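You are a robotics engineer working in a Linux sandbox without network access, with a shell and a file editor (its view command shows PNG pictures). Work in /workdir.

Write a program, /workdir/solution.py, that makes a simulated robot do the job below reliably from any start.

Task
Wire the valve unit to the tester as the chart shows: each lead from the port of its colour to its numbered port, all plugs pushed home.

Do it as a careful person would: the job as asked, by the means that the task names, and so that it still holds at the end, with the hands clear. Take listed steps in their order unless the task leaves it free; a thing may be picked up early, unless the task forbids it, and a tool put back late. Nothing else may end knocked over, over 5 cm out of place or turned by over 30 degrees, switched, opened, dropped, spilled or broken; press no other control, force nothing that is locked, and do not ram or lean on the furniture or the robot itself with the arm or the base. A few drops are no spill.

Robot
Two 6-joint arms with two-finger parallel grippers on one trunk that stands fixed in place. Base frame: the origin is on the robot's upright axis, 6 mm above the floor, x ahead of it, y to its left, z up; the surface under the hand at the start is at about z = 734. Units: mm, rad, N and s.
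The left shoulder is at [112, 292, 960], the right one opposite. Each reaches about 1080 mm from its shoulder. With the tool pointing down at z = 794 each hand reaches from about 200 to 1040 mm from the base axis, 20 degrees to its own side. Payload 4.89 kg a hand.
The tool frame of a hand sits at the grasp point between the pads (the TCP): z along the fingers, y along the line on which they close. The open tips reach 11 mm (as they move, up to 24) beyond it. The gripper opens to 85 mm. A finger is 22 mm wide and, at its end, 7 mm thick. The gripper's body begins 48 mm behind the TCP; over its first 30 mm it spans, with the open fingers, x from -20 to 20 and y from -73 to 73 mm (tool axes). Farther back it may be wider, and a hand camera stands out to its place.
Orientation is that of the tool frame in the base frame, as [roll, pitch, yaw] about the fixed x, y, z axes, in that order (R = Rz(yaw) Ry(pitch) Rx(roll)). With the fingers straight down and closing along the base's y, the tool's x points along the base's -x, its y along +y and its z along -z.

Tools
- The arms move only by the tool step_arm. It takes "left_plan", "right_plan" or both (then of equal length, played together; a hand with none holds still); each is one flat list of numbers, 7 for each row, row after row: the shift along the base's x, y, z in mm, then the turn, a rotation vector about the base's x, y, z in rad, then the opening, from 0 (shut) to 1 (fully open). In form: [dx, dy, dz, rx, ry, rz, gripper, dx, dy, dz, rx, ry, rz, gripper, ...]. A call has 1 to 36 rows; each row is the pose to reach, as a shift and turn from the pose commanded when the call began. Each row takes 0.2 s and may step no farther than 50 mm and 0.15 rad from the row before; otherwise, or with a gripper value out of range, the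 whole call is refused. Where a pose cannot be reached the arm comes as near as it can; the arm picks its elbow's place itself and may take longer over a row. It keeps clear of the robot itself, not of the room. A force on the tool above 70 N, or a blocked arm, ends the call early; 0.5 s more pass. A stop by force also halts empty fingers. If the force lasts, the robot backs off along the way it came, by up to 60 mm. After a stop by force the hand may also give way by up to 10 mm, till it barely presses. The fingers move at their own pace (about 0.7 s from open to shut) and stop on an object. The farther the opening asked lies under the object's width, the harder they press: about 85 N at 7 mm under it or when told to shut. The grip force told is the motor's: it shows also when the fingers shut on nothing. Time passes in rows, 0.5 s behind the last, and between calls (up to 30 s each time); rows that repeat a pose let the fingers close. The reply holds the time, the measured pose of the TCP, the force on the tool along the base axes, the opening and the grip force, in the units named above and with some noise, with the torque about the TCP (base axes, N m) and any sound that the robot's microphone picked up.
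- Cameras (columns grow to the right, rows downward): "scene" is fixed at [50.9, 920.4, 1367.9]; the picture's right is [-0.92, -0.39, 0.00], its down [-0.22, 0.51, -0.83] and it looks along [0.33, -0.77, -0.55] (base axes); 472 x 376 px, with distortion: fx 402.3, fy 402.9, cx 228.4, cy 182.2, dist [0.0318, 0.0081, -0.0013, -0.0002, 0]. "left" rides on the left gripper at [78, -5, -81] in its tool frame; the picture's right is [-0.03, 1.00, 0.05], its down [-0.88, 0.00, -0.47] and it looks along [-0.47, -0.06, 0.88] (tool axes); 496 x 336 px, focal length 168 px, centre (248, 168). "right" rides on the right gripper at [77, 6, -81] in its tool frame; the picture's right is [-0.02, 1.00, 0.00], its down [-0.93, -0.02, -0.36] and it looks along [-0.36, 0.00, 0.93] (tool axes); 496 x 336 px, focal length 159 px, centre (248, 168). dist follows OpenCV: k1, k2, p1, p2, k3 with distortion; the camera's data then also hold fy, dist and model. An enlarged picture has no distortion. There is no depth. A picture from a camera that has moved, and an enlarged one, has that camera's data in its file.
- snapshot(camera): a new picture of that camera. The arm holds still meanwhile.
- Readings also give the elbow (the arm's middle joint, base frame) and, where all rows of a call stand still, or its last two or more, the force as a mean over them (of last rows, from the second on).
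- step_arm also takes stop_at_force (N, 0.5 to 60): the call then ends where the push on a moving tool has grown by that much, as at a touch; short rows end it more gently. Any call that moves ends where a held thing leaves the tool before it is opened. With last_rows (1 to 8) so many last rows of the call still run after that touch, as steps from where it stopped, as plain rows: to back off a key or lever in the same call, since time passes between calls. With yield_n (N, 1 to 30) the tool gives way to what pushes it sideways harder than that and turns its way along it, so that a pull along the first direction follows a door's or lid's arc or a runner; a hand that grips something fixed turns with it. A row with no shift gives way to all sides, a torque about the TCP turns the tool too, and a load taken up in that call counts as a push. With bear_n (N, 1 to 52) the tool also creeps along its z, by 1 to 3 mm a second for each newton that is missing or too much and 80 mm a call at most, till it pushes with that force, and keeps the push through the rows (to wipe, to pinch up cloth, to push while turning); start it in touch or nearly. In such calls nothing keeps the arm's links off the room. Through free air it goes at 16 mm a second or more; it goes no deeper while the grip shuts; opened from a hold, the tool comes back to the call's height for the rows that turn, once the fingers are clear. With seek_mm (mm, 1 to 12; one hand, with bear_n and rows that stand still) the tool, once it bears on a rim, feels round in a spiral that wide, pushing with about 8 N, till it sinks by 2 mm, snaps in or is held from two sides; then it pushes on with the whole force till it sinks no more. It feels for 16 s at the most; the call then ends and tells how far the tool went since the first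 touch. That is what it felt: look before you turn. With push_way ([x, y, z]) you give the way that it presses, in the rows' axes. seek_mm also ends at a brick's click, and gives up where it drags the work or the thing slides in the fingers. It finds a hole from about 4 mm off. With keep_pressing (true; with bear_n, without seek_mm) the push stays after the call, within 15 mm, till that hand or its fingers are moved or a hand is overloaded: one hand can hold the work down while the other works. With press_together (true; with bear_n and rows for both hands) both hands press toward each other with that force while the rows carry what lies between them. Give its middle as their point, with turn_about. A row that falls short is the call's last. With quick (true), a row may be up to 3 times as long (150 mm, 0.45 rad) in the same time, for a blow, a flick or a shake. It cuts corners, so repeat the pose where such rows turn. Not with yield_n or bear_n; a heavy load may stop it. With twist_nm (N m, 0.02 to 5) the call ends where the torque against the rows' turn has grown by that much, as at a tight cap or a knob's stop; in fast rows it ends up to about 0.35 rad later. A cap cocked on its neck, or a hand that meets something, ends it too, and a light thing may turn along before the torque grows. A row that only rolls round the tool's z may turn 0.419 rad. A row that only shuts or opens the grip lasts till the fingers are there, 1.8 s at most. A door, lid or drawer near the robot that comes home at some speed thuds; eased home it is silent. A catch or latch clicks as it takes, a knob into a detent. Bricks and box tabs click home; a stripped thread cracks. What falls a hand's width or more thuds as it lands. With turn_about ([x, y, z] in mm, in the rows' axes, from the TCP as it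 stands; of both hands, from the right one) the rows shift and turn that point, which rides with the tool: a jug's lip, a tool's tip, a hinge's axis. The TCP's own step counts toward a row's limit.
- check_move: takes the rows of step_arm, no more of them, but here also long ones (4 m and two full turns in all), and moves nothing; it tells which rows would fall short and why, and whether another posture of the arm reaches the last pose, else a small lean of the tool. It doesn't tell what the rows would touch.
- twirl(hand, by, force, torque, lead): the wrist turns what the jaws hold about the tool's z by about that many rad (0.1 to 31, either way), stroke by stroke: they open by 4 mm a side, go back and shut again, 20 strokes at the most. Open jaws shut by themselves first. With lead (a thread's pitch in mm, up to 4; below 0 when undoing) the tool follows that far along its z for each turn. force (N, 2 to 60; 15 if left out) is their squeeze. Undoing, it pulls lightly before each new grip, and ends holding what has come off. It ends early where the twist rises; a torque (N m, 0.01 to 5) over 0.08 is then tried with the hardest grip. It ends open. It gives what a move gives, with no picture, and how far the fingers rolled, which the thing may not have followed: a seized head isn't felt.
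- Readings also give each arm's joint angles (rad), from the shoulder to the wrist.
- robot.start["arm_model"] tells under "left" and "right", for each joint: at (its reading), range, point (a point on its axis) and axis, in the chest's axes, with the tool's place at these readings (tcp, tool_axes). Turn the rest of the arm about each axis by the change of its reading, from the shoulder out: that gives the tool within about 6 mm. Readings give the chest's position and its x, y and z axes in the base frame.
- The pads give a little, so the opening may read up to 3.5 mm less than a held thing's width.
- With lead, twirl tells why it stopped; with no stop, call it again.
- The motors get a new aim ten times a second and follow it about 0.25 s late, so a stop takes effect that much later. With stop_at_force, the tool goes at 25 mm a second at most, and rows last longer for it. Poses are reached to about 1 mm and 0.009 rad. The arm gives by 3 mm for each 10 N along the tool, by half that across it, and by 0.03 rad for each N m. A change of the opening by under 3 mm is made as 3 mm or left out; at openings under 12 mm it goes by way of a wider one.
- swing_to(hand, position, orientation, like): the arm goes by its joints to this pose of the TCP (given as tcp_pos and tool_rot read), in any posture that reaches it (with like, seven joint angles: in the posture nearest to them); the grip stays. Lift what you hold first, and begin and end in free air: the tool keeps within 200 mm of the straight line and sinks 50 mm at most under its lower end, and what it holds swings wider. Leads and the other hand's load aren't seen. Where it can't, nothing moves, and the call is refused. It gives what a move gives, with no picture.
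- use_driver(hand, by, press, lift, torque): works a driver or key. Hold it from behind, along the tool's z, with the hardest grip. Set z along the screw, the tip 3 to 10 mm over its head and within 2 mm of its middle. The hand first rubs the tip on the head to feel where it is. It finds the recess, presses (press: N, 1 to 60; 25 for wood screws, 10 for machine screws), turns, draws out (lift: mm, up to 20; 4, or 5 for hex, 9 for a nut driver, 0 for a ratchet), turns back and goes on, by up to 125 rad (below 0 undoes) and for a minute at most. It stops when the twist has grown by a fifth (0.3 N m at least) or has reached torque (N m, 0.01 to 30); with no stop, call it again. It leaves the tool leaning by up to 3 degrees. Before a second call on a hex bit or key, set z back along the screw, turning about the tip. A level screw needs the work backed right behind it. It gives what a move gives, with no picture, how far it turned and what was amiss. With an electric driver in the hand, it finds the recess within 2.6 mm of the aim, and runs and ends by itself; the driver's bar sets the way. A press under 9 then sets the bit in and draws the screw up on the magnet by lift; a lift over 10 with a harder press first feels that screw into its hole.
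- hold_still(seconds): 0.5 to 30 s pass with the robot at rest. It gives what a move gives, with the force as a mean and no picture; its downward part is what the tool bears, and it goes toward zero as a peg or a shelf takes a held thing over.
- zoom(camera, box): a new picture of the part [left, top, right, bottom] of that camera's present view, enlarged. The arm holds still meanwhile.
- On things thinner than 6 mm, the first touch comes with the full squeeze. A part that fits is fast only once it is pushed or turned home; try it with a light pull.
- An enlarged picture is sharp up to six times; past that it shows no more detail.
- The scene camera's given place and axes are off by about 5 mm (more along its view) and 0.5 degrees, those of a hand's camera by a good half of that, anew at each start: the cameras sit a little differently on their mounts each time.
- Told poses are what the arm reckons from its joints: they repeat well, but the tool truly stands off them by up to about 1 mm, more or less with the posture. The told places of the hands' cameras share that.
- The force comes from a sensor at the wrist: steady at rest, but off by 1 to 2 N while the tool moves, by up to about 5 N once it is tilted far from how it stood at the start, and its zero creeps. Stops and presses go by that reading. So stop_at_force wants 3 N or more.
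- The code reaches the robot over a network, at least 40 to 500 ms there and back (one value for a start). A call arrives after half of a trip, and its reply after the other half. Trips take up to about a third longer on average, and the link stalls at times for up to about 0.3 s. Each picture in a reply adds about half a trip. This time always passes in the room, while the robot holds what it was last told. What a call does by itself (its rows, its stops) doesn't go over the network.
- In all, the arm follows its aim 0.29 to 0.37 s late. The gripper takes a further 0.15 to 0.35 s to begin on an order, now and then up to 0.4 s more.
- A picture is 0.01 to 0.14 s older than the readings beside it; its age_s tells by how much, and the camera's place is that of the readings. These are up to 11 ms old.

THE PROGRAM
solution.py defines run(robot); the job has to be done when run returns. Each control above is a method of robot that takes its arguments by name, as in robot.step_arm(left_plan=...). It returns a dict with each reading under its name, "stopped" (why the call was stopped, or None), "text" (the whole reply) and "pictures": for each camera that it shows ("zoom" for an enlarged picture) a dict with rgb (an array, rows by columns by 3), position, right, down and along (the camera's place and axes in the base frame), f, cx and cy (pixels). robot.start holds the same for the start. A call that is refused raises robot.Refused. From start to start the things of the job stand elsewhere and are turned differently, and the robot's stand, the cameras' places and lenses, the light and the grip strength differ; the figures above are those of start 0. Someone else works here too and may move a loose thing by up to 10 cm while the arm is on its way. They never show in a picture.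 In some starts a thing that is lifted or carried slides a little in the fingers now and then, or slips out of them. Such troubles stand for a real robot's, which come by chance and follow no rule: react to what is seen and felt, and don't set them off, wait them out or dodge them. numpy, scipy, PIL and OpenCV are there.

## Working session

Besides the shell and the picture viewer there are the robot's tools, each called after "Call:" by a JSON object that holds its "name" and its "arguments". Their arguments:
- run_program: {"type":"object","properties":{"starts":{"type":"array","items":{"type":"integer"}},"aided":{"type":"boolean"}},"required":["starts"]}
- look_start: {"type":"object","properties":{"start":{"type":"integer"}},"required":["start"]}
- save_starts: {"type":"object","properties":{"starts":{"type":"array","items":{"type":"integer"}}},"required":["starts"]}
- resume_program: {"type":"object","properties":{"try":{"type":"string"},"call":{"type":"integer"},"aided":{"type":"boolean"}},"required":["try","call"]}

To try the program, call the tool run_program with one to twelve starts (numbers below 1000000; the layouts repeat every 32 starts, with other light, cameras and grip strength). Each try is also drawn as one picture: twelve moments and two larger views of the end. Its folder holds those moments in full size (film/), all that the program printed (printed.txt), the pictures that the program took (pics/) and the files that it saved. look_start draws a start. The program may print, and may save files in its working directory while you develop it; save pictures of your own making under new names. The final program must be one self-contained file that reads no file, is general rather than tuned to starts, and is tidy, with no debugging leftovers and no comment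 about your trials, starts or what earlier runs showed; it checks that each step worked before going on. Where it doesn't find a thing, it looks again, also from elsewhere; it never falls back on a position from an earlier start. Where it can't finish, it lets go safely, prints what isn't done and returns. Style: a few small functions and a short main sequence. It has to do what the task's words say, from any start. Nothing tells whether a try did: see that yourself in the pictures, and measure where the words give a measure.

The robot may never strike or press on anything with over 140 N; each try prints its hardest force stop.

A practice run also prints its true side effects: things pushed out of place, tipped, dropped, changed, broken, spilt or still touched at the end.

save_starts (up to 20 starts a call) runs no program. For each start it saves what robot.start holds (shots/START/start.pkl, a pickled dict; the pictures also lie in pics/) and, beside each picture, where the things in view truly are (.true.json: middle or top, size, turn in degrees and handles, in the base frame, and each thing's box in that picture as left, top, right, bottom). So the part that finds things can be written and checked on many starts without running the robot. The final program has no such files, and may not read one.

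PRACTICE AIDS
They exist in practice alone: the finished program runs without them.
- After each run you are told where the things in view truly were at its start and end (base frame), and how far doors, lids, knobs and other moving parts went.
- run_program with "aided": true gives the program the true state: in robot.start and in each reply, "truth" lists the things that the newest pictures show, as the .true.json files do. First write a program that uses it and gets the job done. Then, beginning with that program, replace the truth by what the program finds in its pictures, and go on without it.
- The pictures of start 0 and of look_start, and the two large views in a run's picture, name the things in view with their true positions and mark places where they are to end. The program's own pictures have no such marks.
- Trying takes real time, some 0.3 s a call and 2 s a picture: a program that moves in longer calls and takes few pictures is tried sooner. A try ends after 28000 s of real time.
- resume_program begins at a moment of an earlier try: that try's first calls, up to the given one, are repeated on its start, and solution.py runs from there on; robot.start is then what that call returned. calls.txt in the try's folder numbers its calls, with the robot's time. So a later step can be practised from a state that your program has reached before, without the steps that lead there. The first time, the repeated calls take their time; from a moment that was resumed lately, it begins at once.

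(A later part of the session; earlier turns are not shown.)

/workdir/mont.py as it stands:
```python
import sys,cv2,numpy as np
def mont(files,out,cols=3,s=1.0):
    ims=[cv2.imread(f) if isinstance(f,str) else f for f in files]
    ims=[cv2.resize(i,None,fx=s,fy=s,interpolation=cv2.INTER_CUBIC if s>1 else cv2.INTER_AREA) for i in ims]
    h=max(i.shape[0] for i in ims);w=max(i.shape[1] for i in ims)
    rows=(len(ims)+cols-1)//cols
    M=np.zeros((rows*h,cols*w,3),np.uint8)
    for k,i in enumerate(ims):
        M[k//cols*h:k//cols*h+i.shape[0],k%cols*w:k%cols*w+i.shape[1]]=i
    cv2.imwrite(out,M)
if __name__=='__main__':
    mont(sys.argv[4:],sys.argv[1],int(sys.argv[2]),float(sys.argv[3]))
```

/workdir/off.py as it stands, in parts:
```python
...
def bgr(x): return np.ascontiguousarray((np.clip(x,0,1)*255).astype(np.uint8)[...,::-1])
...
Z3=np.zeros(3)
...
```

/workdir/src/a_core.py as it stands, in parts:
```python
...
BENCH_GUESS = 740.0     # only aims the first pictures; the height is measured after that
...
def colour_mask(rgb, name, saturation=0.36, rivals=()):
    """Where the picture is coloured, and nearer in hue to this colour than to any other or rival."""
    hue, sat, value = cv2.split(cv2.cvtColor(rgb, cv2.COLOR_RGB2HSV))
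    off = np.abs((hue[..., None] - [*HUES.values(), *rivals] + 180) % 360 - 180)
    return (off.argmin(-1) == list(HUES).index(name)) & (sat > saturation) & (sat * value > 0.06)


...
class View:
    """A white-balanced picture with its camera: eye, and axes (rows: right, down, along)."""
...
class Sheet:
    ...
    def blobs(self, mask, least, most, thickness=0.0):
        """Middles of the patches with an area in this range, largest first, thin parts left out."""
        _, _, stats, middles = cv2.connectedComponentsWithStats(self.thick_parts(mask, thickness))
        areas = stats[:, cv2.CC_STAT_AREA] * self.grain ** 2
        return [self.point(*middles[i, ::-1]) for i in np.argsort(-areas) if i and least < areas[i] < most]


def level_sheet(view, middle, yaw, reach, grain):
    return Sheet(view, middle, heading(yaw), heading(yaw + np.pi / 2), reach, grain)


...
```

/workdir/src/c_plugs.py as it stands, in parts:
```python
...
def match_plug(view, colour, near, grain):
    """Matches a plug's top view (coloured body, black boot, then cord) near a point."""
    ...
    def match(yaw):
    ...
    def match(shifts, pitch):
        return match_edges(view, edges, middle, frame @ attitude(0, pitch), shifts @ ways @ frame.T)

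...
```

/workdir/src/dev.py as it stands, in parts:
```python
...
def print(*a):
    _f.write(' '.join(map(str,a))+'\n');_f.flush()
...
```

Call:
{"name": "run_program", "arguments": {"starts": [18,19,20,21,22,23,24,25,26,27,28,29]}}

```text
start 18: the program ran to its end; ended at 741 s after 395 calls; force stops 0; side effects: none; picture: runs/028_start18/film.png
truly, at the start (base frame, mm): red test lead middle [552.0, 19.0, 738.0]; red test plug middle [549.0, 329.0, 741.0], turned -143.0 degrees; red test plug middle [501.0, -275.0, 742.0], turned -44.0 degrees; blue test lead middle [391.0, 229.0, 736.0]; blue test plug middle [449.0, 528.0, 741.0], turned -112.0 degrees; blue test plug middle [413.0, -83.0, 741.0], turned 4.0 degrees; yellow test lead middle [529.0, 167.0, 736.0]; yellow test plug middle [535.0, 450.0, 741.0], turned -78.0 degrees; yellow test plug middle [592.0, -134.0, 741.0], turned -46.0 degrees; green test lead middle [490.0, -23.0, 738.0]; green test plug middle [361.0, 253.0, 741.0], turned -103.0 degrees; green test plug middle [588.0, -311.0, 741.0], turned -47.0 degrees; purple test lead middle [436.0, 213.0, 736.0]; purple test plug middle [386.0, 511.0, 741.0], turned -47.0 degrees; purple test plug middle [448.0, -90.0, 741.0], turned -91.0 degrees; lead chart middle [902.0, 84.0, 889.0], turned -85.0 degrees
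truly, at the end (base frame, mm): red test lead middle [534.0, 111.0, 775.0]; red test plug middle [584.0, 343.0, 790.0], turned 96.0 degrees; red test plug middle [607.0, 54.0, 790.0], turned 95.0 degrees; blue test lead middle [449.0, 137.0, 757.0]; blue test plug middle [592.0, 244.0, 789.0], turned 15.0 degrees; blue test plug middle [611.0, 5.0, 789.0], turned 163.0 degrees; yellow test lead middle [488.0, 153.0, 753.0]; yellow test plug middle [580.0, 393.0, 789.0], turned 4.0 degrees; yellow test plug middle [615.0, -45.0, 789.0], turned 161.0 degrees; green test lead middle [464.0, 59.0, 764.0]; green test plug middle [596.0, 194.0, 789.0], turned 17.0 degrees; green test plug middle [619.0, -95.0, 790.0], turned 95.0 degrees; purple test lead middle [491.0, 76.0, 755.0]; purple test plug middle [588.0, 294.0, 789.0], turned -8.0 degrees; purple test plug middle [623.0, -145.0, 790.0], turned -173.0 degrees
All five leads are wired as the chart shows.

start 19: the program ran to its end; ended at 750 s after 375 calls; force stops 0; side effects: none; picture: runs/028_start19/film.png
truly, at the start (base frame, mm): red test lead middle [587.0, -41.0, 742.0]; red test plug middle [531.0, 239.0, 746.0], turned -21.0 degrees; red test plug middle [533.0, -316.0, 746.0], turned -66.0 degrees; blue test lead middle [360.0, 50.0, 742.0]; blue test plug middle [351.0, 357.0, 746.0], turned -93.0 degrees; blue test plug middle [433.0, -229.0, 746.0], turned -84.0 degrees; yellow test lead middle [616.0, -66.0, 742.0]; yellow test plug middle [611.0, 243.0, 746.0], turned -89.0 degrees; yellow test plug middle [564.0, -370.0, 746.0], turned -27.0 degrees; green test lead middle [471.0, -101.0, 743.0]; green test plug middle [457.0, 174.0, 746.0], turned -57.0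 degrees; green test plug middle [505.0, -377.0, 746.0], turned -92.0 degrees; purple test lead middle [490.0, 98.0, 743.0]; purple test plug middle [533.0, 387.0, 746.0], turned -160.0 degrees; purple test plug middle [414.0, -178.0, 746.0], turned 175.0 degrees
truly, at the end (base frame, mm): red test lead middle [601.0, 43.0, 760.0]; red test plug middle [644.0, 241.0, 795.0], turned -8.0 degrees; red test plug middle [656.0, -49.0, 795.0], turned 92.0 degrees; blue test lead middle [497.0, 18.0, 761.0]; blue test plug middle [648.0, 141.0, 795.0], turned -38.0 degrees; blue test plug middle [658.0, -99.0, 795.0], turned 170.0 degrees; yellow test lead middle [541.0, 61.0, 763.0]; yellow test plug middle [642.0, 291.0, 795.0], turned -5.0 degrees; yellow test plug middle [660.0, -149.0, 795.0], turned 180.0 degrees; green test lead middle [508.0, -59.0, 759.0]; green test plug middle [650.0, 91.0, 795.0], turned 18.0 degrees; green test plug middle [662.0, -199.0, 795.0], turned 146.0 degrees; purple test lead middle [544.0, -24.0, 758.0]; purple test plug middle [646.0, 191.0, 795.0], turned 28.0 degrees; purple test plug middle [664.0, -249.0, 795.0], turned -107.0 degrees
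All five leads are wired as the chart shows.

start 20: the program ran to its end; ended at 881 s after 414 calls; force stops 0; side effects: none; picture: runs/028_start20/film.png
truly, at the start (base frame, mm): red test lead middle [481.0, 45.0, 749.0]; red test plug middle [540.0, 355.0, 753.0], turned 49.0 degrees; red test plug middle [466.0, -266.0, 753.0], turned 66.0 degrees; blue test lead middle [350.0, 50.0, 749.0]; blue test plug middle [357.0, 347.0, 753.0], turned -105.0 degrees; blue test plug middle [265.0, -246.0, 753.0], turned -99.0 degrees; yellow test lead middle [412.0, -117.0, 749.0]; yellow test plug middle [542.0, 135.0, 754.0], turned -154.0 degrees; yellow test plug middle [373.0, -415.0, 753.0], turned -62.0 degrees; green test lead middle [360.0, -119.0, 750.0]; green test plug middle [420.0, 134.0, 754.0], turned -141.0 degrees; green test plug middle [272.0, -385.0, 753.0], turned -123.0 degrees; purple test lead middle [487.0, -5.0, 749.0]; purple test plug middle [437.0, 293.0, 753.0], turned -127.0 degrees; purple test plug middle [529.0, -312.0, 753.0], turned -44.0 degrees; lead chart middle [860.0, -18.0, 910.0], turned -94.0 degrees
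truly, at the end (base frame, mm): red test lead middle [449.0, 23.0, 767.0]; red test plug middle [590.0, 198.0, 802.0], turned -17.0 degrees; red test plug middle [577.0, -92.0, 802.0], turned 113.0 degrees; blue test lead middle [331.0, 130.0, 696.0]; blue test plug middle [585.0, 98.0, 802.0], turned 12.0 degrees; yellow test lead middle [467.0, 19.0, 767.0]; yellow test plug middle [592.0, 247.0, 802.0], turned 87.0 degrees; yellow test plug middle [573.0, -192.0, 802.0], turned 166.0 degrees; green test lead middle [428.0, -79.0, 767.0]; green test plug middle [583.0, 48.0, 802.0], turned 10.0 degrees; green test plug middle [571.0, -242.0, 802.0], turned 81.0 degrees; purple test lead middle [480.0, -44.0, 765.0]; purple test plug middle [587.0, 147.0, 802.0], turned 7.0 degrees; purple test plug middle [568.0, -292.0, 802.0], turned 160.0 degrees
The blue plug for the valve unit needs another go: the plug is no longer where it was seen.
Not seen plugged home: the blue plug at the valve unit.

start 21: the program ran to its end; ended at 758 s after 394 calls; force stops 0; side effects: none; picture: runs/028_start21/film.png
truly, at the start (base frame, mm): red test lead middle [529.0, 140.0, 747.0]; red test plug middle [570.0, 441.0, 752.0], turned -95.0 degrees; red test plug middle [492.0, -153.0, 752.0], turned -105.0 degrees; blue test lead middle [442.0, 15.0, 748.0]; blue test plug middle [424.0, 321.0, 752.0], turned 172.0 degrees; blue test plug middle [472.0, -293.0, 752.0], turned -90.0 degrees; yellow test lead middle [569.0, 124.0, 748.0]; yellow test plug middle [599.0, 435.0, 752.0], turned -152.0 degrees; yellow test plug middle [533.0, -186.0, 752.0], turned -41.0 degrees; green test lead middle [552.0, 43.0, 747.0]; green test plug middle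 [616.0, 349.0, 752.0], turned -127.0 degrees; green test plug middle [507.0, -265.0, 752.0], turned -75.0 degrees; purple test lead middle [476.0, 49.0, 748.0]; purple test plug middle [459.0, 333.0, 752.0], turned -111.0 degrees; purple test plug middle [409.0, -250.0, 752.0], turned -89.0 degrees; lead chart middle [869.0, 8.0, 909.0], turned -112.0 degrees
truly, at the end (base frame, mm): red test lead middle [487.0, 137.0, 765.0]; red test plug middle [641.0, 286.0, 800.0], turned 49.0 degrees; red test plug middle [620.0, -3.0, 800.0], turned 128.0 degrees; blue test lead middle [478.0, 51.0, 768.0]; blue test plug middle [634.0, 186.0, 801.0], turned 164.0 degrees; blue test plug middle [616.0, -53.0, 800.0], turned 106.0 degrees; yellow test lead middle [518.0, 109.0, 764.0]; yellow test plug middle [645.0, 336.0, 801.0], turned 165.0 degrees; yellow test plug middle [613.0, -103.0, 800.0], turned 157.0 degrees; green test lead middle [497.0, 27.0, 766.0]; green test plug middle [630.0, 137.0, 800.0], turned 22.0 degrees; green test plug middle [609.0, -153.0, 800.0], turned 109.0 degrees; purple test lead middle [511.0, 40.0, 767.0]; purple test plug middle [637.0, 236.0, 800.0], turned 2.0 degrees; purple test plug middle [605.0, -203.0, 800.0], turned 90.0 degrees
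All five leads are wired as the chart shows.

start 22: the program ran to its end; ended at 881 s after 462 calls; force stops 1, the hardest at 70 N; side effects: none; picture: runs/028_start22/film.png
truly, at the start (base frame, mm): red test lead middle [403.0, -89.0, 734.0]; red test plug middle [498.0, 197.0, 739.0], turned -74.0 degrees; red test plug middle [394.0, -383.0, 739.0], turned -89.0 degrees; blue test lead middle [295.0, 14.0, 734.0]; blue test plug middle [316.0, 314.0, 739.0], turned 158.0 degrees; blue test plug middle [283.0, -294.0, 739.0], turned -79.0 degrees; yellow test lead middle [518.0, -117.0, 734.0]; yellow test plug middle [570.0, 172.0, 739.0], turned -51.0 degrees; yellow test plug middle [526.0, -387.0, 739.0], turned -60.0 degrees; green test lead middle [368.0, -99.0, 734.0]; green test plug middle [414.0, 212.0, 739.0], turned -138.0 degrees; green test plug middle [324.0, -411.0, 739.0], turned -46.0 degrees; purple test lead middle [350.0, 39.0, 735.0]; purple test plug middle [425.0, 307.0, 739.0], turned -172.0 degrees; purple test plug middle [325.0, -268.0, 739.0], turned -62.0 degrees; lead chart middle [836.0, 2.0, 884.0], turned -89.0 degrees
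truly, at the end (base frame, mm): red test lead middle [439.0, 16.0, 752.0]; red test plug middle [588.0, 189.0, 788.0], turned 81.0 degrees; red test plug middle [569.0, -100.0, 788.0], turned 124.0 degrees; blue test lead middle [419.0, -9.0, 755.0]; blue test plug middle [581.0, 89.0, 788.0], turned 47.0 degrees; blue test plug middle [565.0, -150.0, 787.0], turned -173.0 degrees; yellow test lead middle [514.0, 24.0, 763.0]; yellow test plug middle [591.0, 239.0, 789.0], turned -176.0 degrees; yellow test plug middle [562.0, -200.0, 787.0], turned -159.0 degrees; green test lead middle [422.0, -91.0, 752.0]; green test plug middle [578.0, 40.0, 787.0], turned 7.0 degrees; green test plug middle [558.0, -250.0, 788.0], turned -144.0 degrees; purple test lead middle [453.0, -76.0, 759.0]; purple test plug middle [585.0, 139.0, 788.0], turned 8.0 degrees; purple test plug middle [555.0, -300.0, 788.0], turned -126.0 degrees
The red plug for the tester needs another go: the plug is no longer where it was seen.
The red plug for the tester needs another go: the plug is no longer where it was seen.
The red plug for the tester needs another go: the plug is no longer where it was seen.
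The red plug for the tester needs another go: the plug is no longer where it was seen.
The red plug for the tester needs another go: the plug is no longer where it was seen.
The red plug for the tester needs another go: the plug is no longer where it was seen.
The red plug for the tester needs another go: the plug is no longer where it was seen.
All five leads are wired as the chart shows.

start 23: the program ran to its end; ended at 694 s after 348 calls; force stops 0; side effects: none; picture: runs/028_start23/film.png
truly, at the start (base frame, mm): red test lead middle [424.0, -42.0, 749.0]; red test plug middle [527.0, 253.0, 754.0], turned 75.0 degrees; red test plug middle [324.0, -340.0, 754.0], turned -56.0 degrees; blue test lead middle [376.0, 53.0, 749.0]; blue test plug middle [437.0, 359.0, 754.0], turned -119.0 degrees; blue test plug middle [371.0, -260.0, 754.0], turned -84.0 degrees; yellow test lead middle [659.0, 97.0, 749.0]; yellow test plug middle [670.0, 399.0, 754.0], turned 89.0 degrees; yellow test plug middle [607.0, -208.0, 754.0], turned -51.0 degrees; green test lead middle [424.0, -27.0, 750.0]; green test plug middle [438.0, 286.0, 754.0], turned -43.0 degrees; green test plug middle [411.0, -341.0, 754.0], turned -136.0 degrees; purple test lead middle [491.0, 63.0, 750.0]; purple test plug middle [506.0, 356.0, 754.0], turned -113.0 degrees; purple test plug middle [455.0, -226.0, 754.0], turned -48.0 degrees; lead chart middle [882.0, -43.0, 903.0], turned -114.0 degrees
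truly, at the end (base frame, mm): red test lead middle [505.0, 96.0, 770.0]; red test plug middle [673.0, 241.0, 802.0], turned 13.0 degrees; red test plug middle [640.0, -47.0, 802.0], turned -179.0 degrees; blue test lead middle [501.0, 60.0, 768.0]; blue test plug middle [661.0, 142.0, 802.0], turned -38.0 degrees; blue test plug middle [635.0, -96.0, 802.0], turned 170.0 degrees; yellow test lead middle [543.0, 97.0, 765.0]; yellow test plug middle [678.0, 291.0, 802.0], turned -120.0 degrees; yellow test plug middle [629.0, -146.0, 802.0], turned 176.0 degrees; green test lead middle [493.0, -35.0, 767.0]; green test plug middle [656.0, 92.0, 802.0], turned -2.0 degrees; green test plug middle [624.0, -196.0, 802.0], turned -160.0 degrees; purple test lead middle [529.0, -13.0, 766.0]; purple test plug middle [667.0, 192.0, 802.0], turned -62.0 degrees; purple test plug middle [618.0, -246.0, 802.0], turned 170.0 degrees
The yellow plug for the tester needs another go: the lead caught or slipped on the way.
All five leads are wired as the chart shows.

start 24: the program ran to its end; ended at 10 s after 11 calls; force stops 0; side effects: none; picture: runs/028_start24/film.png
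truly, at the start (base frame, mm): red test lead middle [540.0, -52.0, 742.0]; red test plug middle [523.0, 260.0, 745.0], turned -142.0 degrees; red test plug middle [570.0, -363.0, 745.0], turned -63.0 degrees; blue test lead middle [408.0, 16.0, 740.0]; blue test plug middle [356.0, 318.0, 745.0], turned -89.0 degrees; blue test plug middle [389.0, -255.0, 745.0], turned -92.0 degrees; yellow test lead middle [509.0, -54.0, 740.0]; yellow test plug middle [439.0, 246.0, 745.0], turned -61.0 degrees; yellow test plug middle [484.0, -360.0, 745.0], turned -73.0 degrees; green test lead middle [569.0, 71.0, 740.0]; green test plug middle [565.0, 385.0, 745.0], turned -140.0 degrees; green test plug middle [569.0, -242.0, 745.0], turned 72.0 degrees; purple test lead middle [521.0, 140.0, 740.0]; purple test plug middle [470.0, 450.0, 745.0], turned -175.0 degrees; purple test plug middle [579.0, -169.0, 745.0], turned -85.0 degrees; lead chart middle [906.0, -11.0, 897.0], turned -86.0 degrees
truly, at the end (base frame, mm): red test lead middle [540.0, -52.0, 742.0]; red test plug middle [523.0, 260.0, 745.0], turned -142.0 degrees; red test plug middle [570.0, -363.0, 745.0], turned -63.0 degrees; blue test lead middle [408.0, 16.0, 740.0]; blue test plug middle [356.0, 318.0, 745.0], turned -89.0 degrees; blue test plug middle [389.0, -255.0, 745.0], turned -92.0 degrees; yellow test lead middle [509.0, -54.0, 740.0]; yellow test plug middle [439.0, 246.0, 745.0], turned -61.0 degrees; yellow test plug middle [484.0, -360.0, 745.0], turned -73.0 degrees; green test lead middle [569.0, 71.0, 740.0]; green test plug middle [565.0, 385.0, 745.0], turned -140.0 degrees; green test plug middle [569.0, -242.0, 745.0], turned 72.0 degrees; purple test lead middle [521.0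, 140.0, 740.0]; purple test plug middle [470.0, 450.0, 745.0], turned -175.0 degrees; purple test plug middle [579.0, -169.0, 745.0], turned -85.0 degrees; lead chart middle [906.0, -11.0, 897.0], turned -86.0 degrees
Stopped: the tester was not found.
Not seen plugged home: all five leads.

start 25: the program ran to its end; ended at 1142 s after 498 calls; force stops 0; side effects: none; picture: runs/028_start25/film.png
truly, at the start (base frame, mm): red test lead middle [439.0, -11.0, 733.0]; red test plug middle [482.0, 295.0, 738.0], turned -86.0 degrees; red test plug middle [388.0, -315.0, 738.0], turned -64.0 degrees; blue test lead middle [377.0, -23.0, 734.0]; blue test plug middle [394.0, 276.0, 738.0], turned -102.0 degrees; blue test plug middle [279.0, -295.0, 738.0], turned -103.0 degrees; yellow test lead middle [472.0, 79.0, 735.0]; yellow test plug middle [469.0, 384.0, 738.0], turned 145.0 degrees; yellow test plug middle [500.0, -210.0, 738.0], turned -52.0 degrees; green test lead middle [480.0, 61.0, 733.0]; green test plug middle [500.0, 375.0, 738.0], turned 173.0 degrees; green test plug middle [461.0, -253.0, 738.0], turned 21.0 degrees; purple test lead middle [260.0, 9.0, 731.0]; purple test plug middle [287.0, 294.0, 738.0], turned 179.0 degrees; purple test plug middle [384.0, -254.0, 738.0], turned -32.0 degrees; lead chart middle [806.0, 89.0, 897.0], turned -99.0 degrees
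truly, at the end (base frame, mm): red test lead middle [426.0, 100.0, 760.0]; red test plug middle [530.0, 313.0, 787.0], turned -87.0 degrees; red test plug middle [543.0, 23.0, 787.0], turned 93.0 degrees; blue test lead middle [412.0, 34.0, 751.0]; blue test plug middle [534.0, 214.0, 786.0], turned 8.0 degrees; blue test plug middle [545.0, -26.0, 787.0], turned 2.0 degrees; yellow test lead middle [422.0, 137.0, 752.0]; yellow test plug middle [528.0, 363.0, 786.0], turned -20.0 degrees; yellow test plug middle [547.0, -76.0, 786.0], turned 168.0 degrees; green test lead middle [421.0, 48.0, 752.0]; green test plug middle [536.0, 164.0, 787.0], turned 101.0 degrees; green test plug middle [549.0, -126.0, 786.0], turned -168.0 degrees; purple test lead middle [421.0, 38.0, 754.0]; purple test plug middle [532.0, 263.0, 787.0], turned 91.0 degrees; purple test plug middle [551.0, -176.0, 787.0], turned 10.0 degrees
All five leads are wired as the chart shows.

start 26: the program ran to its end; ended at 752 s after 370 calls; force stops 0; side effects: none; picture: runs/028_start26/film.png
truly, at the start (base frame, mm): red test lead middle [568.0, 77.0, 740.0]; red test plug middle [496.0, 374.0, 745.0], turned -38.0 degrees; red test plug middle [599.0, -224.0, 745.0], turned -109.0 degrees; blue test lead middle [440.0, -29.0, 741.0]; blue test plug middle [425.0, 266.0, 745.0], turned -87.0 degrees; blue test plug middle [481.0, -323.0, 745.0], turned -63.0 degrees; yellow test lead middle [605.0, 150.0, 744.0]; yellow test plug middle [576.0, 458.0, 745.0], turned -53.0 degrees; yellow test plug middle [681.0, -139.0, 745.0], turned -54.0 degrees; green test lead middle [619.0, -4.0, 741.0]; green test plug middle [627.0, 306.0, 745.0], turned -125.0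 degrees; green test plug middle [607.0, -315.0, 745.0], turned -58.0 degrees; purple test lead middle [453.0, 48.0, 741.0]; purple test plug middle [354.0, 318.0, 745.0], turned -122.0 degrees; purple test plug middle [462.0, -240.0, 745.0], turned -77.0 degrees
truly, at the end (base frame, mm): red test lead middle [544.0, 112.0, 758.0]; red test plug middle [654.0, 307.0, 794.0], turned 59.0 degrees; red test plug middle [686.0, 19.0, 794.0], turned 121.0 degrees; blue test lead middle [538.0, 47.0, 761.0]; blue test plug middle [665.0, 207.0, 794.0], turned 73.0 degrees; blue test plug middle [692.0, -31.0, 794.0], turned 101.0 degrees; yellow test lead middle [559.0, 129.0, 763.0]; yellow test plug middle [648.0, 356.0, 794.0], turned 68.0 degrees; yellow test plug middle [697.0, -81.0, 794.0], turned -170.0 degrees; green test lead middle [553.0, 16.0, 758.0]; green test plug middle [670.0, 158.0, 794.0], turned 60.0 degrees; green test plug middle [703.0, -130.0, 794.0], turned 136.0 degrees; purple test lead middle [566.0, 29.0, 766.0]; purple test plug middle [659.0, 257.0, 794.0], turned 66.0 degrees; purple test plug middle [709.0, -180.0, 794.0], turned 114.0 degrees
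All five leads are wired as the chart shows.

start 27: the program ran to its end; ended at 794 s after 406 calls; force stops 0; side effects: none; picture: runs/028_start27/film.png
truly, at the start (base frame, mm): red test lead middle [421.0, -10.0, 752.0]; red test plug middle [483.0, 291.0, 756.0], turned 2.0 degrees; red test plug middle [488.0, -300.0, 756.0], turned -46.0 degrees; blue test lead middle [360.0, -84.0, 752.0]; blue test plug middle [370.0, 206.0, 756.0], turned -88.0 degrees; blue test plug middle [330.0, -384.0, 756.0], turned -78.0 degrees; yellow test lead middle [488.0, -74.0, 753.0]; yellow test plug middle [543.0, 206.0, 757.0], turned -125.0 degrees; yellow test plug middle [461.0, -355.0, 756.0], turned -150.0 degrees; green test lead middle [519.0, -14.0, 752.0]; green test plug middle [522.0, 296.0, 756.0], turned -74.0 degrees; green test plug middle [526.0, -325.0, 756.0], turned -42.0 degrees; purple test lead middle [285.0, 25.0, 751.0]; purple test plug middle [346.0, -252.0, 756.0], turned -78.0 degrees; lead chart middle [820.0, -85.0, 913.0], turned -88.0 degrees
truly, at the end (base frame, mm): red test lead middle [418.0, 47.0, 769.0]; red test plug middle [565.0, 204.0, 805.0], turned 73.0 degrees; red test plug middle [553.0, -86.0, 805.0], turned 132.0 degrees; blue test lead middle [401.0, -17.0, 770.0]; blue test plug middle [561.0, 104.0, 805.0], turned 73.0 degrees; blue test plug middle [551.0, -136.0, 805.0], turned 118.0 degrees; yellow test lead middle [449.0, 28.0, 771.0]; yellow test plug middle [567.0, 254.0, 805.0], turned -64.0 degrees; yellow test plug middle [549.0, -186.0, 805.0], turned 143.0 degrees; green test lead middle [445.0, -26.0, 774.0]; green test plug middle [559.0, 54.0, 805.0], turned 87.0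 degrees; green test plug middle [547.0, -235.0, 805.0], turned 7.0 degrees; purple test lead middle [434.0, -60.0, 778.0]; purple test plug middle [563.0, 154.0, 805.0], turned -47.0 degrees; purple test plug middle [545.0, -285.0, 805.0], turned 13.0 degrees
All five leads are wired as the chart shows.

start 28: the program ran to its end; ended at 877 s after 461 calls; force stops 0; side effects: none; picture: runs/028_start28/film.png
truly, at the start (base frame, mm): red test lead middle [400.0, 2.0, 747.0]; red test plug middle [492.0, 296.0, 749.0], turned 177.0 degrees; red test plug middle [375.0, -299.0, 749.0], turned -28.0 degrees; blue test lead middle [325.0, 50.0, 744.0]; blue test plug middle [346.0, 358.0, 749.0], turned -44.0 degrees; blue test plug middle [239.0, -229.0, 749.0], turned -86.0 degrees; yellow test lead middle [466.0, -43.0, 745.0]; yellow test plug middle [376.0, 246.0, 749.0], turned -42.0 degrees; yellow test plug middle [465.0, -352.0, 749.0], turned 14.0 degrees; green test lead middle [511.0, 57.0, 744.0]; green test plug middle [583.0, 353.0, 749.0], turned -159.0 degrees; green test plug middle [506.0, -256.0, 749.0], turned -27.0 degrees; purple test lead middle [405.0, 96.0, 744.0]; purple test plug middle [484.0, 400.0, 749.0], turned 161.0 degrees; purple test plug middle [329.0, -210.0, 749.0], turned 69.0 degrees; lead chart middle [837.0, 108.0, 895.0], turned -92.0 degrees
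truly, at the end (base frame, mm): red test lead middle [421.0, 117.0, 765.0]; red test plug middle [578.0, 282.0, 798.0], turned -5.0 degrees; red test plug middle [551.0, -7.0, 797.0], turned -177.0 degrees; blue test lead middle [403.0, 80.0, 763.0]; blue test plug middle [569.0, 182.0, 797.0], turned 0.0 degrees; blue test plug middle [546.0, -56.0, 797.0], turned -176.0 degrees; yellow test lead middle [455.0, 108.0, 763.0]; yellow test plug middle [583.0, 332.0, 798.0], turned -26.0 degrees; yellow test plug middle [541.0, -106.0, 797.0], turned -178.0 degrees; green test lead middle [450.0, 50.0, 764.0]; green test plug middle [564.0, 133.0, 797.0], turned -3.0 degrees; green test plug middle [536.0, -156.0, 797.0], turned 180.0 degrees; purple test lead middle [446.0, 39.0, 764.0]; purple test plug middle [574.0, 232.0, 797.0], turned 16.0 degrees; purple test plug middle [532.0, -206.0, 798.0], turned -144.0 degrees
All five leads are wired as the chart shows.

start 29: the program ran to its end; ended at 708 s after 356 calls; force stops 0; side effects: none; picture: runs/028_start29/film.png
truly, at the start (base frame, mm): red test lead middle [453.0, 49.0, 742.0]; red test plug middle [456.0, 325.0, 745.0], turned -138.0 degrees; red test plug middle [614.0, -204.0, 745.0], turned -33.0 degrees; blue test lead middle [330.0, 66.0, 739.0]; blue test plug middle [288.0, 348.0, 744.0], turned -55.0 degrees; blue test plug middle [306.0, -222.0, 744.0], turned -111.0 degrees; yellow test lead middle [484.0, 46.0, 741.0]; yellow test plug middle [487.0, 340.0, 744.0], turned -150.0 degrees; yellow test plug middle [479.0, -242.0, 744.0], turned 33.0 degrees; green test lead middle [468.0, 91.0, 741.0]; green test plug middle [366.0, 388.0, 744.0], turned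 -99.0 degrees; green test plug middle [570.0, -206.0, 744.0], turned 86.0 degrees; purple test lead middle [437.0, 195.0, 741.0]; purple test plug middle [385.0, 504.0, 744.0], turned -119.0 degrees; purple test plug middle [495.0, -111.0, 745.0], turned -77.0 degrees; lead chart middle [830.0, 167.0, 901.0], turned -84.0 degrees
truly, at the end (base frame, mm): red test lead middle [432.0, 154.0, 758.0]; red test plug middle [538.0, 361.0, 793.0], turned 61.0 degrees; red test plug middle [573.0, 73.0, 793.0], turned 128.0 degrees; blue test lead middle [411.0, 113.0, 759.0]; blue test plug middle [550.0, 262.0, 793.0], turned 23.0 degrees; blue test plug middle [578.0, 24.0, 793.0], turned 171.0 degrees; yellow test lead middle [450.0, 163.0, 761.0]; yellow test plug middle [532.0, 411.0, 793.0], turned 57.0 degrees; yellow test plug middle [584.0, -26.0, 793.0], turned 170.0 degrees; green test lead middle [450.0, 78.0, 756.0]; green test plug middle [556.0, 213.0, 793.0], turned 0.0 degrees; green test plug middle [590.0, -76.0, 792.0], turned -178.0 degrees; purple test lead middle [459.0, 98.0, 758.0]; purple test plug middle [544.0, 312.0, 793.0], turned 4.0 degrees; purple test plug middle [596.0, -125.0, 792.0], turned -172.0 degrees
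All five leads are wired as the chart shows.
```

```bash
cd /workdir && for d in runs/028_start*; do echo "$d: $(tr '\n' ' ' < $d/printed.txt | cut -c1-900)"; done
```

```text
runs/028_start18: All five leads are wired as the chart shows. 
runs/028_start19: All five leads are wired as the chart shows. 
runs/028_start20: The blue plug for the valve unit needs another go: the plug is no longer where it was seen. Not seen plugged home: the blue plug at the valve unit. 
runs/028_start21: All five leads are wired as the chart shows. 
runs/028_start22: The red plug for the tester needs another go: the plug is no longer where it was seen. The red plug for the tester needs another go: the plug is no longer where it was seen. The red plug for the tester needs another go: the plug is no longer where it was seen. The red plug for the tester needs another go: the plug is no longer where it was seen. The red plug for the tester needs another go: the plug is no longer where it was seen. The red plug for the tester needs another go: the plug is no longer where it was seen. The red plug for the tester needs another go: the plug is no longer where it was seen. All five leads are wired as the chart shows. 
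runs/028_start23: The yellow plug for the tester needs another go: the lead caught or slipped on the way. All five leads are wired as the chart shows. 
runs/028_start24: Stopped: the tester was not found. Not seen plugged home: all five leads. 
runs/028_start25: All five leads are wired as the chart shows. 
runs/028_start26: All five leads are wired as the chart shows. 
runs/028_start27: All five leads are wired as the chart shows. 
runs/028_start28: All five leads are wired as the chart shows. 
runs/028_start29: All five leads are wired as the chart shows. 
```

```bash
cd /workdir && ls runs/028_start24/pics | grep png | tr '\n' ' '; python3 - <<'E'
import cv2,glob,numpy as np
F=sorted(glob.glob('runs/028_start24/pics/*_zoom.png'))
I=[cv2.imread(f) for f in F]
cv2.imwrite('v.png',np.hstack([I[0],I[3],I[4]]))
E
```

```text
000_left.png 000_right.png 000_scene.png 001_zoom.png 002_zoom.png 003_zoom.png 005_zoom.png 007_zoom.png 010_zoom.png 012_zoom.png 
```

View /workdir/v.png

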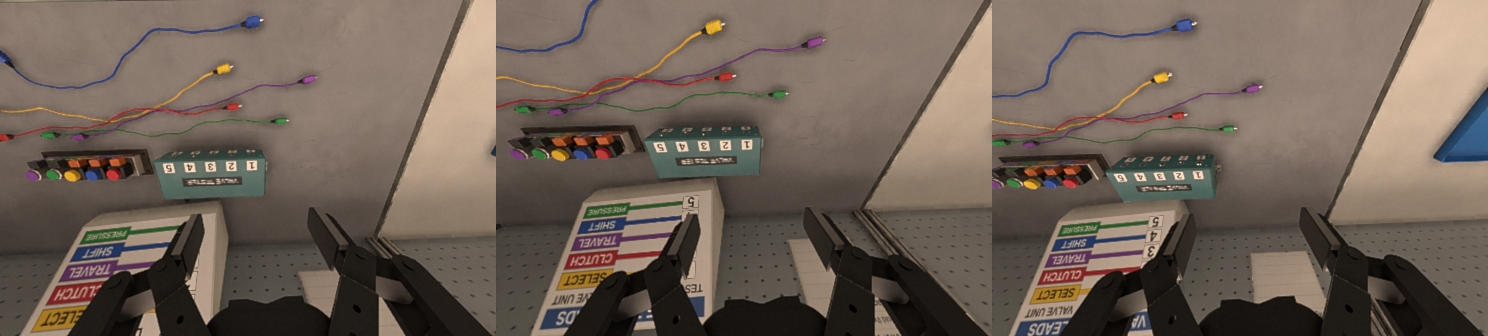

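View /workdir/runs/028_start20/film.png

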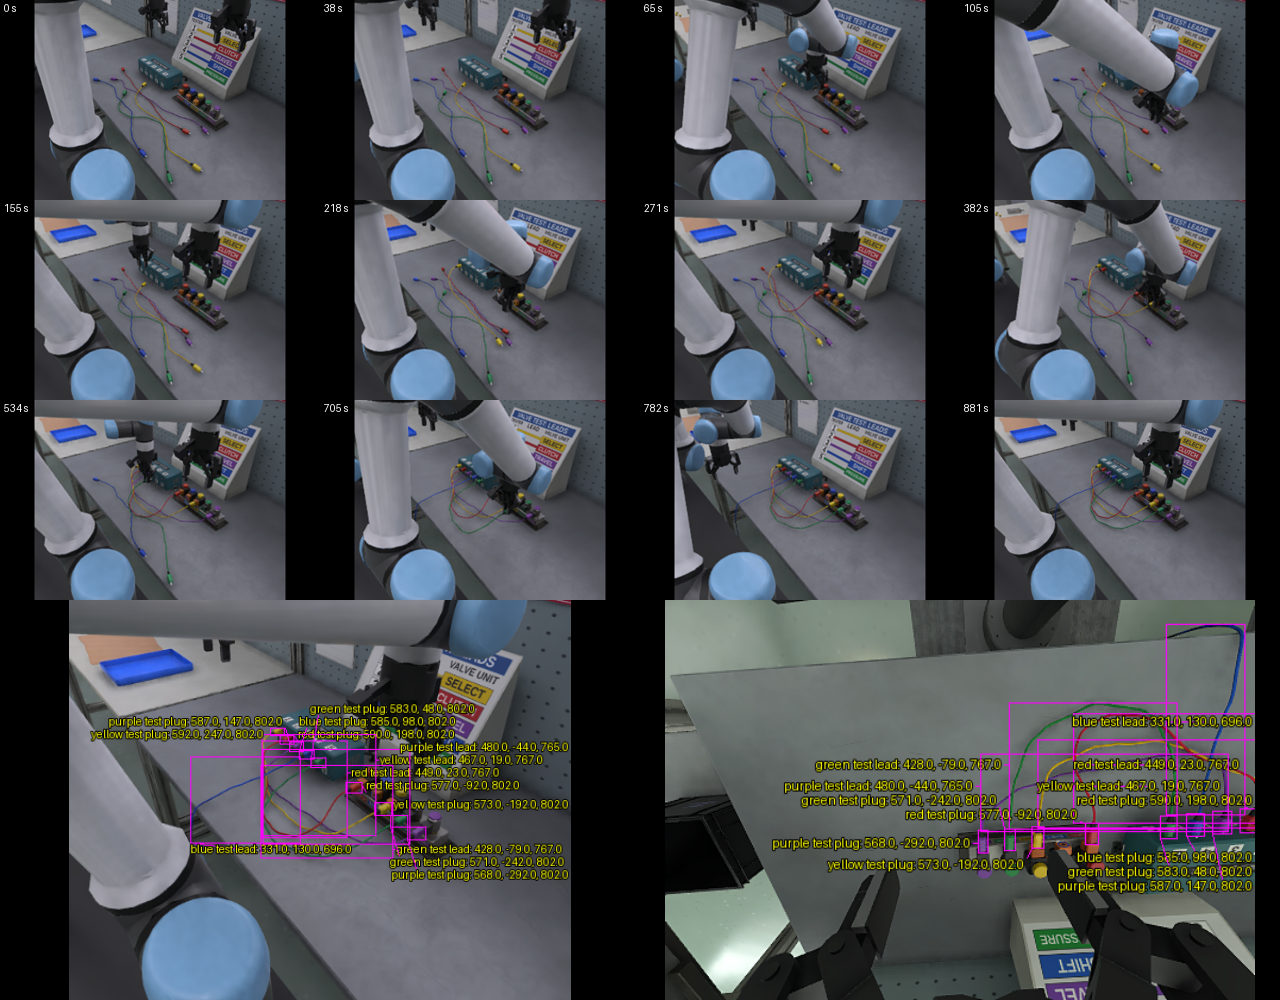

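```bash
cd /workdir && cat >> off.py <<'E'
import json
def pic(f):
    d=json.load(open(f[:-4]+'.json')); d=d.get('camera',d) if isinstance(d.get('camera'),dict) else d
    d={k:(np.array(v) if isinstance(v,list) else v) for k,v in d.items()}; d['rgb']=cv2.imread(f)[...,::-1]; return d
def gains_of(p):
    px=(p['rgb'][:168]/255.); px=px[px.min(-1)>0.15]; return 1/np.median(px/px.mean(1,keepdims=True),axis=0)
E
cat runs/028_start24/pics/005_zoom.json | tr -d ' \n' | cut -c1-400; echo; python3 - <<'E'
from off import *
for r in sorted(glob.glob('runs/028_start*'))+sorted(glob.glob('runs/021_start*'))+sorted(glob.glob('runs/018_start*')):
    g=gains_of(pic(r+'/pics/001_zoom.png')); p=pic(r+'/pics/005_zoom.png')
    rgb=(p['rgb']*g/255).astype(np.float32); h,s,v=cv2.split(cv2.cvtColor(rgb,cv2.COLOR_RGB2HSV))
    m=cv2.morphologyEx(((h>160)&(h<212)&(s>.3)&(s*v>.06)).astype(np.uint8),cv2.MORPH_OPEN,np.ones((3,3)))>0
    print(r[-7:],g,'hue %.0f sat %.2f n %d'%(np.median(h[m]),np.median(s[m]),m.sum()),end=' | ') if abs(g[0]-g[2])>.2 else 0
r='runs/028_start24'; g=gains_of(pic(r+'/pics/001_zoom.png')); v=View(pic(r+'/pics/005_zoom.png'),g,Z3,Z3)
sheet=level_sheet(v,np.array([700.0,250.0,BENCH_GUESS+80]),0.0,(450,600),3.0)
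cv2.imwrite('v.png',np.hstack([bgr(sheet.rgb),bgr(np.dstack([colour_mask(sheet.rgb,'teal',.3)]*3).astype(float))]))
E
```

```text
{"position":[517.6,284.4,1140.4],"right":[0.0434,0.9985,0.0327],"down":[0.8337,-0.0541,0.5496],"along":[0.5506,0.0034,-0.8348],"f":148.5,"cx":248.0,"cy":168.0,"age_s":0.03}

start24 [0.89 1.01 1.12] hue 181 sat 0.33 n 863 | start65 [0.92 0.97 1.13] hue 186 sat 0.43 n 2077 | 
```

View /workdir/v.png

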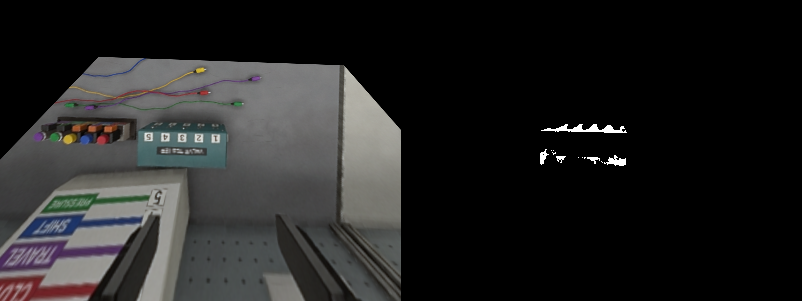

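```bash
cd /workdir && python3 - <<'E'
from off import *
F=sorted(glob.glob('runs/028_start20/pics/*_zoom.png'))
sel=[f for f in F if 305<int(f.split('/')[-1][:3])<352]
T=[]
for f in sel:
    p=pic(f); v=View(p,np.ones(3),Z3,Z3)
    if p['f']>500: continue
    s=level_sheet(v,np.array([400.,30.,750.]),np.pi,(230,450),2.4)
    im=bgr(s.rgb*1.3); cv2.putText(im,f.split('/')[-1][:3],(3,14),0,.5,(0,255,255),1); T.append(im)
T+=[T[0]*0]*(-len(T)%4)
cv2.imwrite('v.png',np.vstack([np.hstack(T[i:i+4]) for i in range(0,len(T),4)])); print(len(T))
E
```

```text
8
```

View /workdir/v.png

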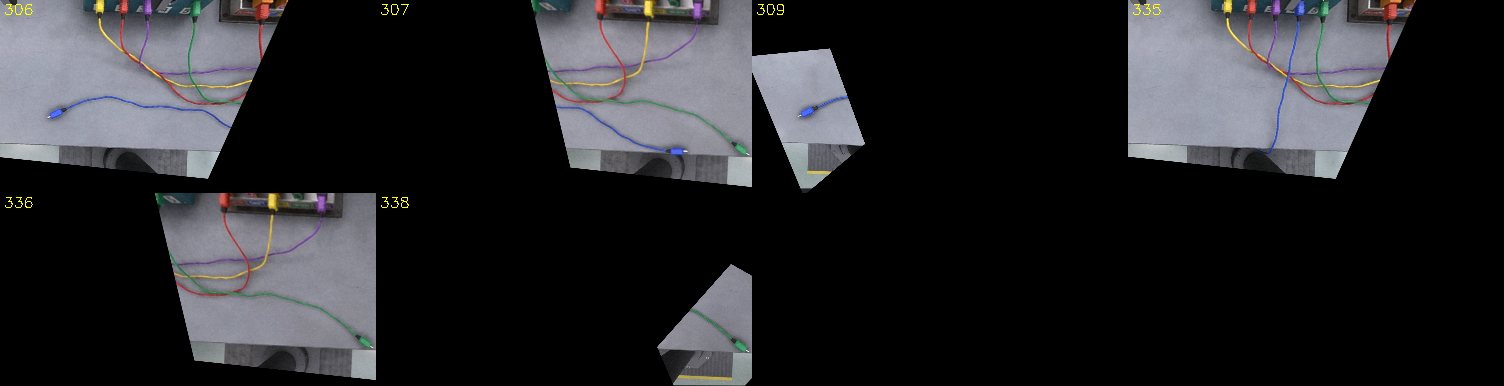

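```bash
cd /workdir && python3 - <<'E'
import glob,re,numpy as np
same,other,first=[],[],[]
for f in glob.glob('runs/01[458]_start*/log.txt')+glob.glob('runs/021_start*/log.txt'):
    S=[]
    for l in open(f):
        m=re.match(r'== next \w (\w)\w* #\d+ \[\s*(\S+)\s+(\S+)\s*\] (.*)',l)
        if m: S.append((m[1],np.array([float(m[2]),float(m[3])]),[(c,np.array([int(a),int(b)])) for c,a,b,s in re.findall(r'(\w)\((-?\d+),(-?\d+)\|([\d.]+)',m[4]) if float(s)>.75]))
    if S: first+=[p[0] for c,p in S[0][2]]
    for (c,at,A),(_,_,B) in zip(S,S[1:]):
        for k,p in A:
            if k==c and np.linalg.norm(p-at)<5: continue
            q=[q for kk,q in B if kk==k and np.linalg.norm(q-p)<200]
            if q: (same if k==c else other).append(min(q,key=lambda q:np.linalg.norm(q-p))[0]-p[0])
print(len(same),np.sort(same)[:25]); print(len(other),np.sort(other)[:15]); print(len(first),np.sort(first)[:40])
E
for s in 22 25; do python3 - $s <<'E'
import sys,re
t=[l.split() for l in open('/workdir/runs/028_start%s/calls.txt'%sys.argv[1]) if l[0].isdigit()]
print(sys.argv[1],[(b[0],round(float(b[1])-float(a[1]))) for a,b in zip(t,t[1:]) if float(b[1])-float(a[1])>9])
E
done
```

```text
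239 [-32 -28 -25 -23 -19 -19 -18 -17 -16 -16 -15 -15 -15 -14 -14 -14 -14 -13
 -13 -11 -11 -11 -10  -7  -6]
1917 [-54 -47 -26 -19 -17 -17 -15 -15 -13 -12 -12  -9  -9  -8  -8]
360 [-308 -307 -301 -301 -300 -300 -299 -299 -298 -296 -296 -296 -296 -291
 -289 -287 -287 -286 -286 -285 -285 -285 -284 -283 -283 -281 -279 -278
 -275 -275 -275 -274 -273 -272 -270 -270 -269 -269 -269 -268]
22 [('155', 13), ('180', 12)]
25 [('272', 15), ('434', 13), ('481', 11)]
```

```bash
cd /workdir && python3 - <<'E'
from off import *
F=sorted(glob.glob('runs/028_start22/pics/*_zoom.png'))
P=[(f.split('/')[-1][:3],pic(f)) for f in F]
close=[(n,p) for n,p in P if int(n)>64 and 940<p['position'][2]<965]
print([(n,*p['position'][:2].astype(int).tolist()) for n,p in close])
E
```

```text
[('082', 564, 129), ('101', 560, 127), ('120', 498, -354), ('150', 403, 169), ('179', 366, -351), ('207', 322, 271), ('236', 522, 108), ('264', 473, 171), ('272', 472, 171), ('281', 472, 172), ('289', 473, 172), ('297', 473, 171), ('306', 472, 172), ('314', 390, 286), ('342', 332, -226), ('369', 287, -252), ('388', 375, -257), ('416', 330, -360), ('435', 370, -364), ('462', 473, 172), ('470', 472, 171), ('489', 477, 170)]
```

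```bash
cd /workdir && python3 - <<'E'
from off import *
r='runs/028_start22/pics/'
cv2.imwrite('v.png',np.hstack([cv2.imread(r+'%s_zoom.png'%n) for n in ('082','264','470')]))
g=gains_of(pic(r+'001_zoom.png'))
for n in ('264','272','462','470'):
    v=View(pic(r+n+'_zoom.png'),g,Z3,Z3); s=level_sheet(v,np.array([480.,200,739]),1.3,(160,160),.5)
    B=s.blobs(colour_mask(s.rgb,'red'),70,4000,8)
    print(n,v.eye,[(b[:2],round(match_plug(v,'red',b,.5).score,2)) for b in B])
E
sed -n '80,116p' runs/028_start22/calls.txt | awk '{printf "%s:%s ",$1,$2; for(i=5;i<=NF;i++) printf "%s ",$i}'
```

```text
264 [473.  171.7 951.7] [(array([504.03, 200.59]), np.float32(0.63))]
272 [472.9 171.9 952.1] []
462 [473.1 172.9 952. ] [(array([504.47, 201.25]), np.float32(0.64))]
470 [472.5 171.7 952.6] [(array([504.07, 200.85]), np.float32(0.64))]
80:121.8 81:122.0 82:123.2 83:126.4 84:128.0 85:131.0 86:133.0 87:138.2 88:141.2 89:142.5 90:143.5 91:145.9 92:147.3 93:148.7 94:149.0 95:149.7 96:153.1 97:153.3 98:154.4 99:156.2 100:157.8 101:160.8 102:162.8 103:165.1 104:169.0 105:177.3 106:179.4 107:180.8 108:181.0 109:184.1 110:186.1 111:190.5 112:192.7 113:193.9 114:195.5 115:196.8 116:199.4 
```

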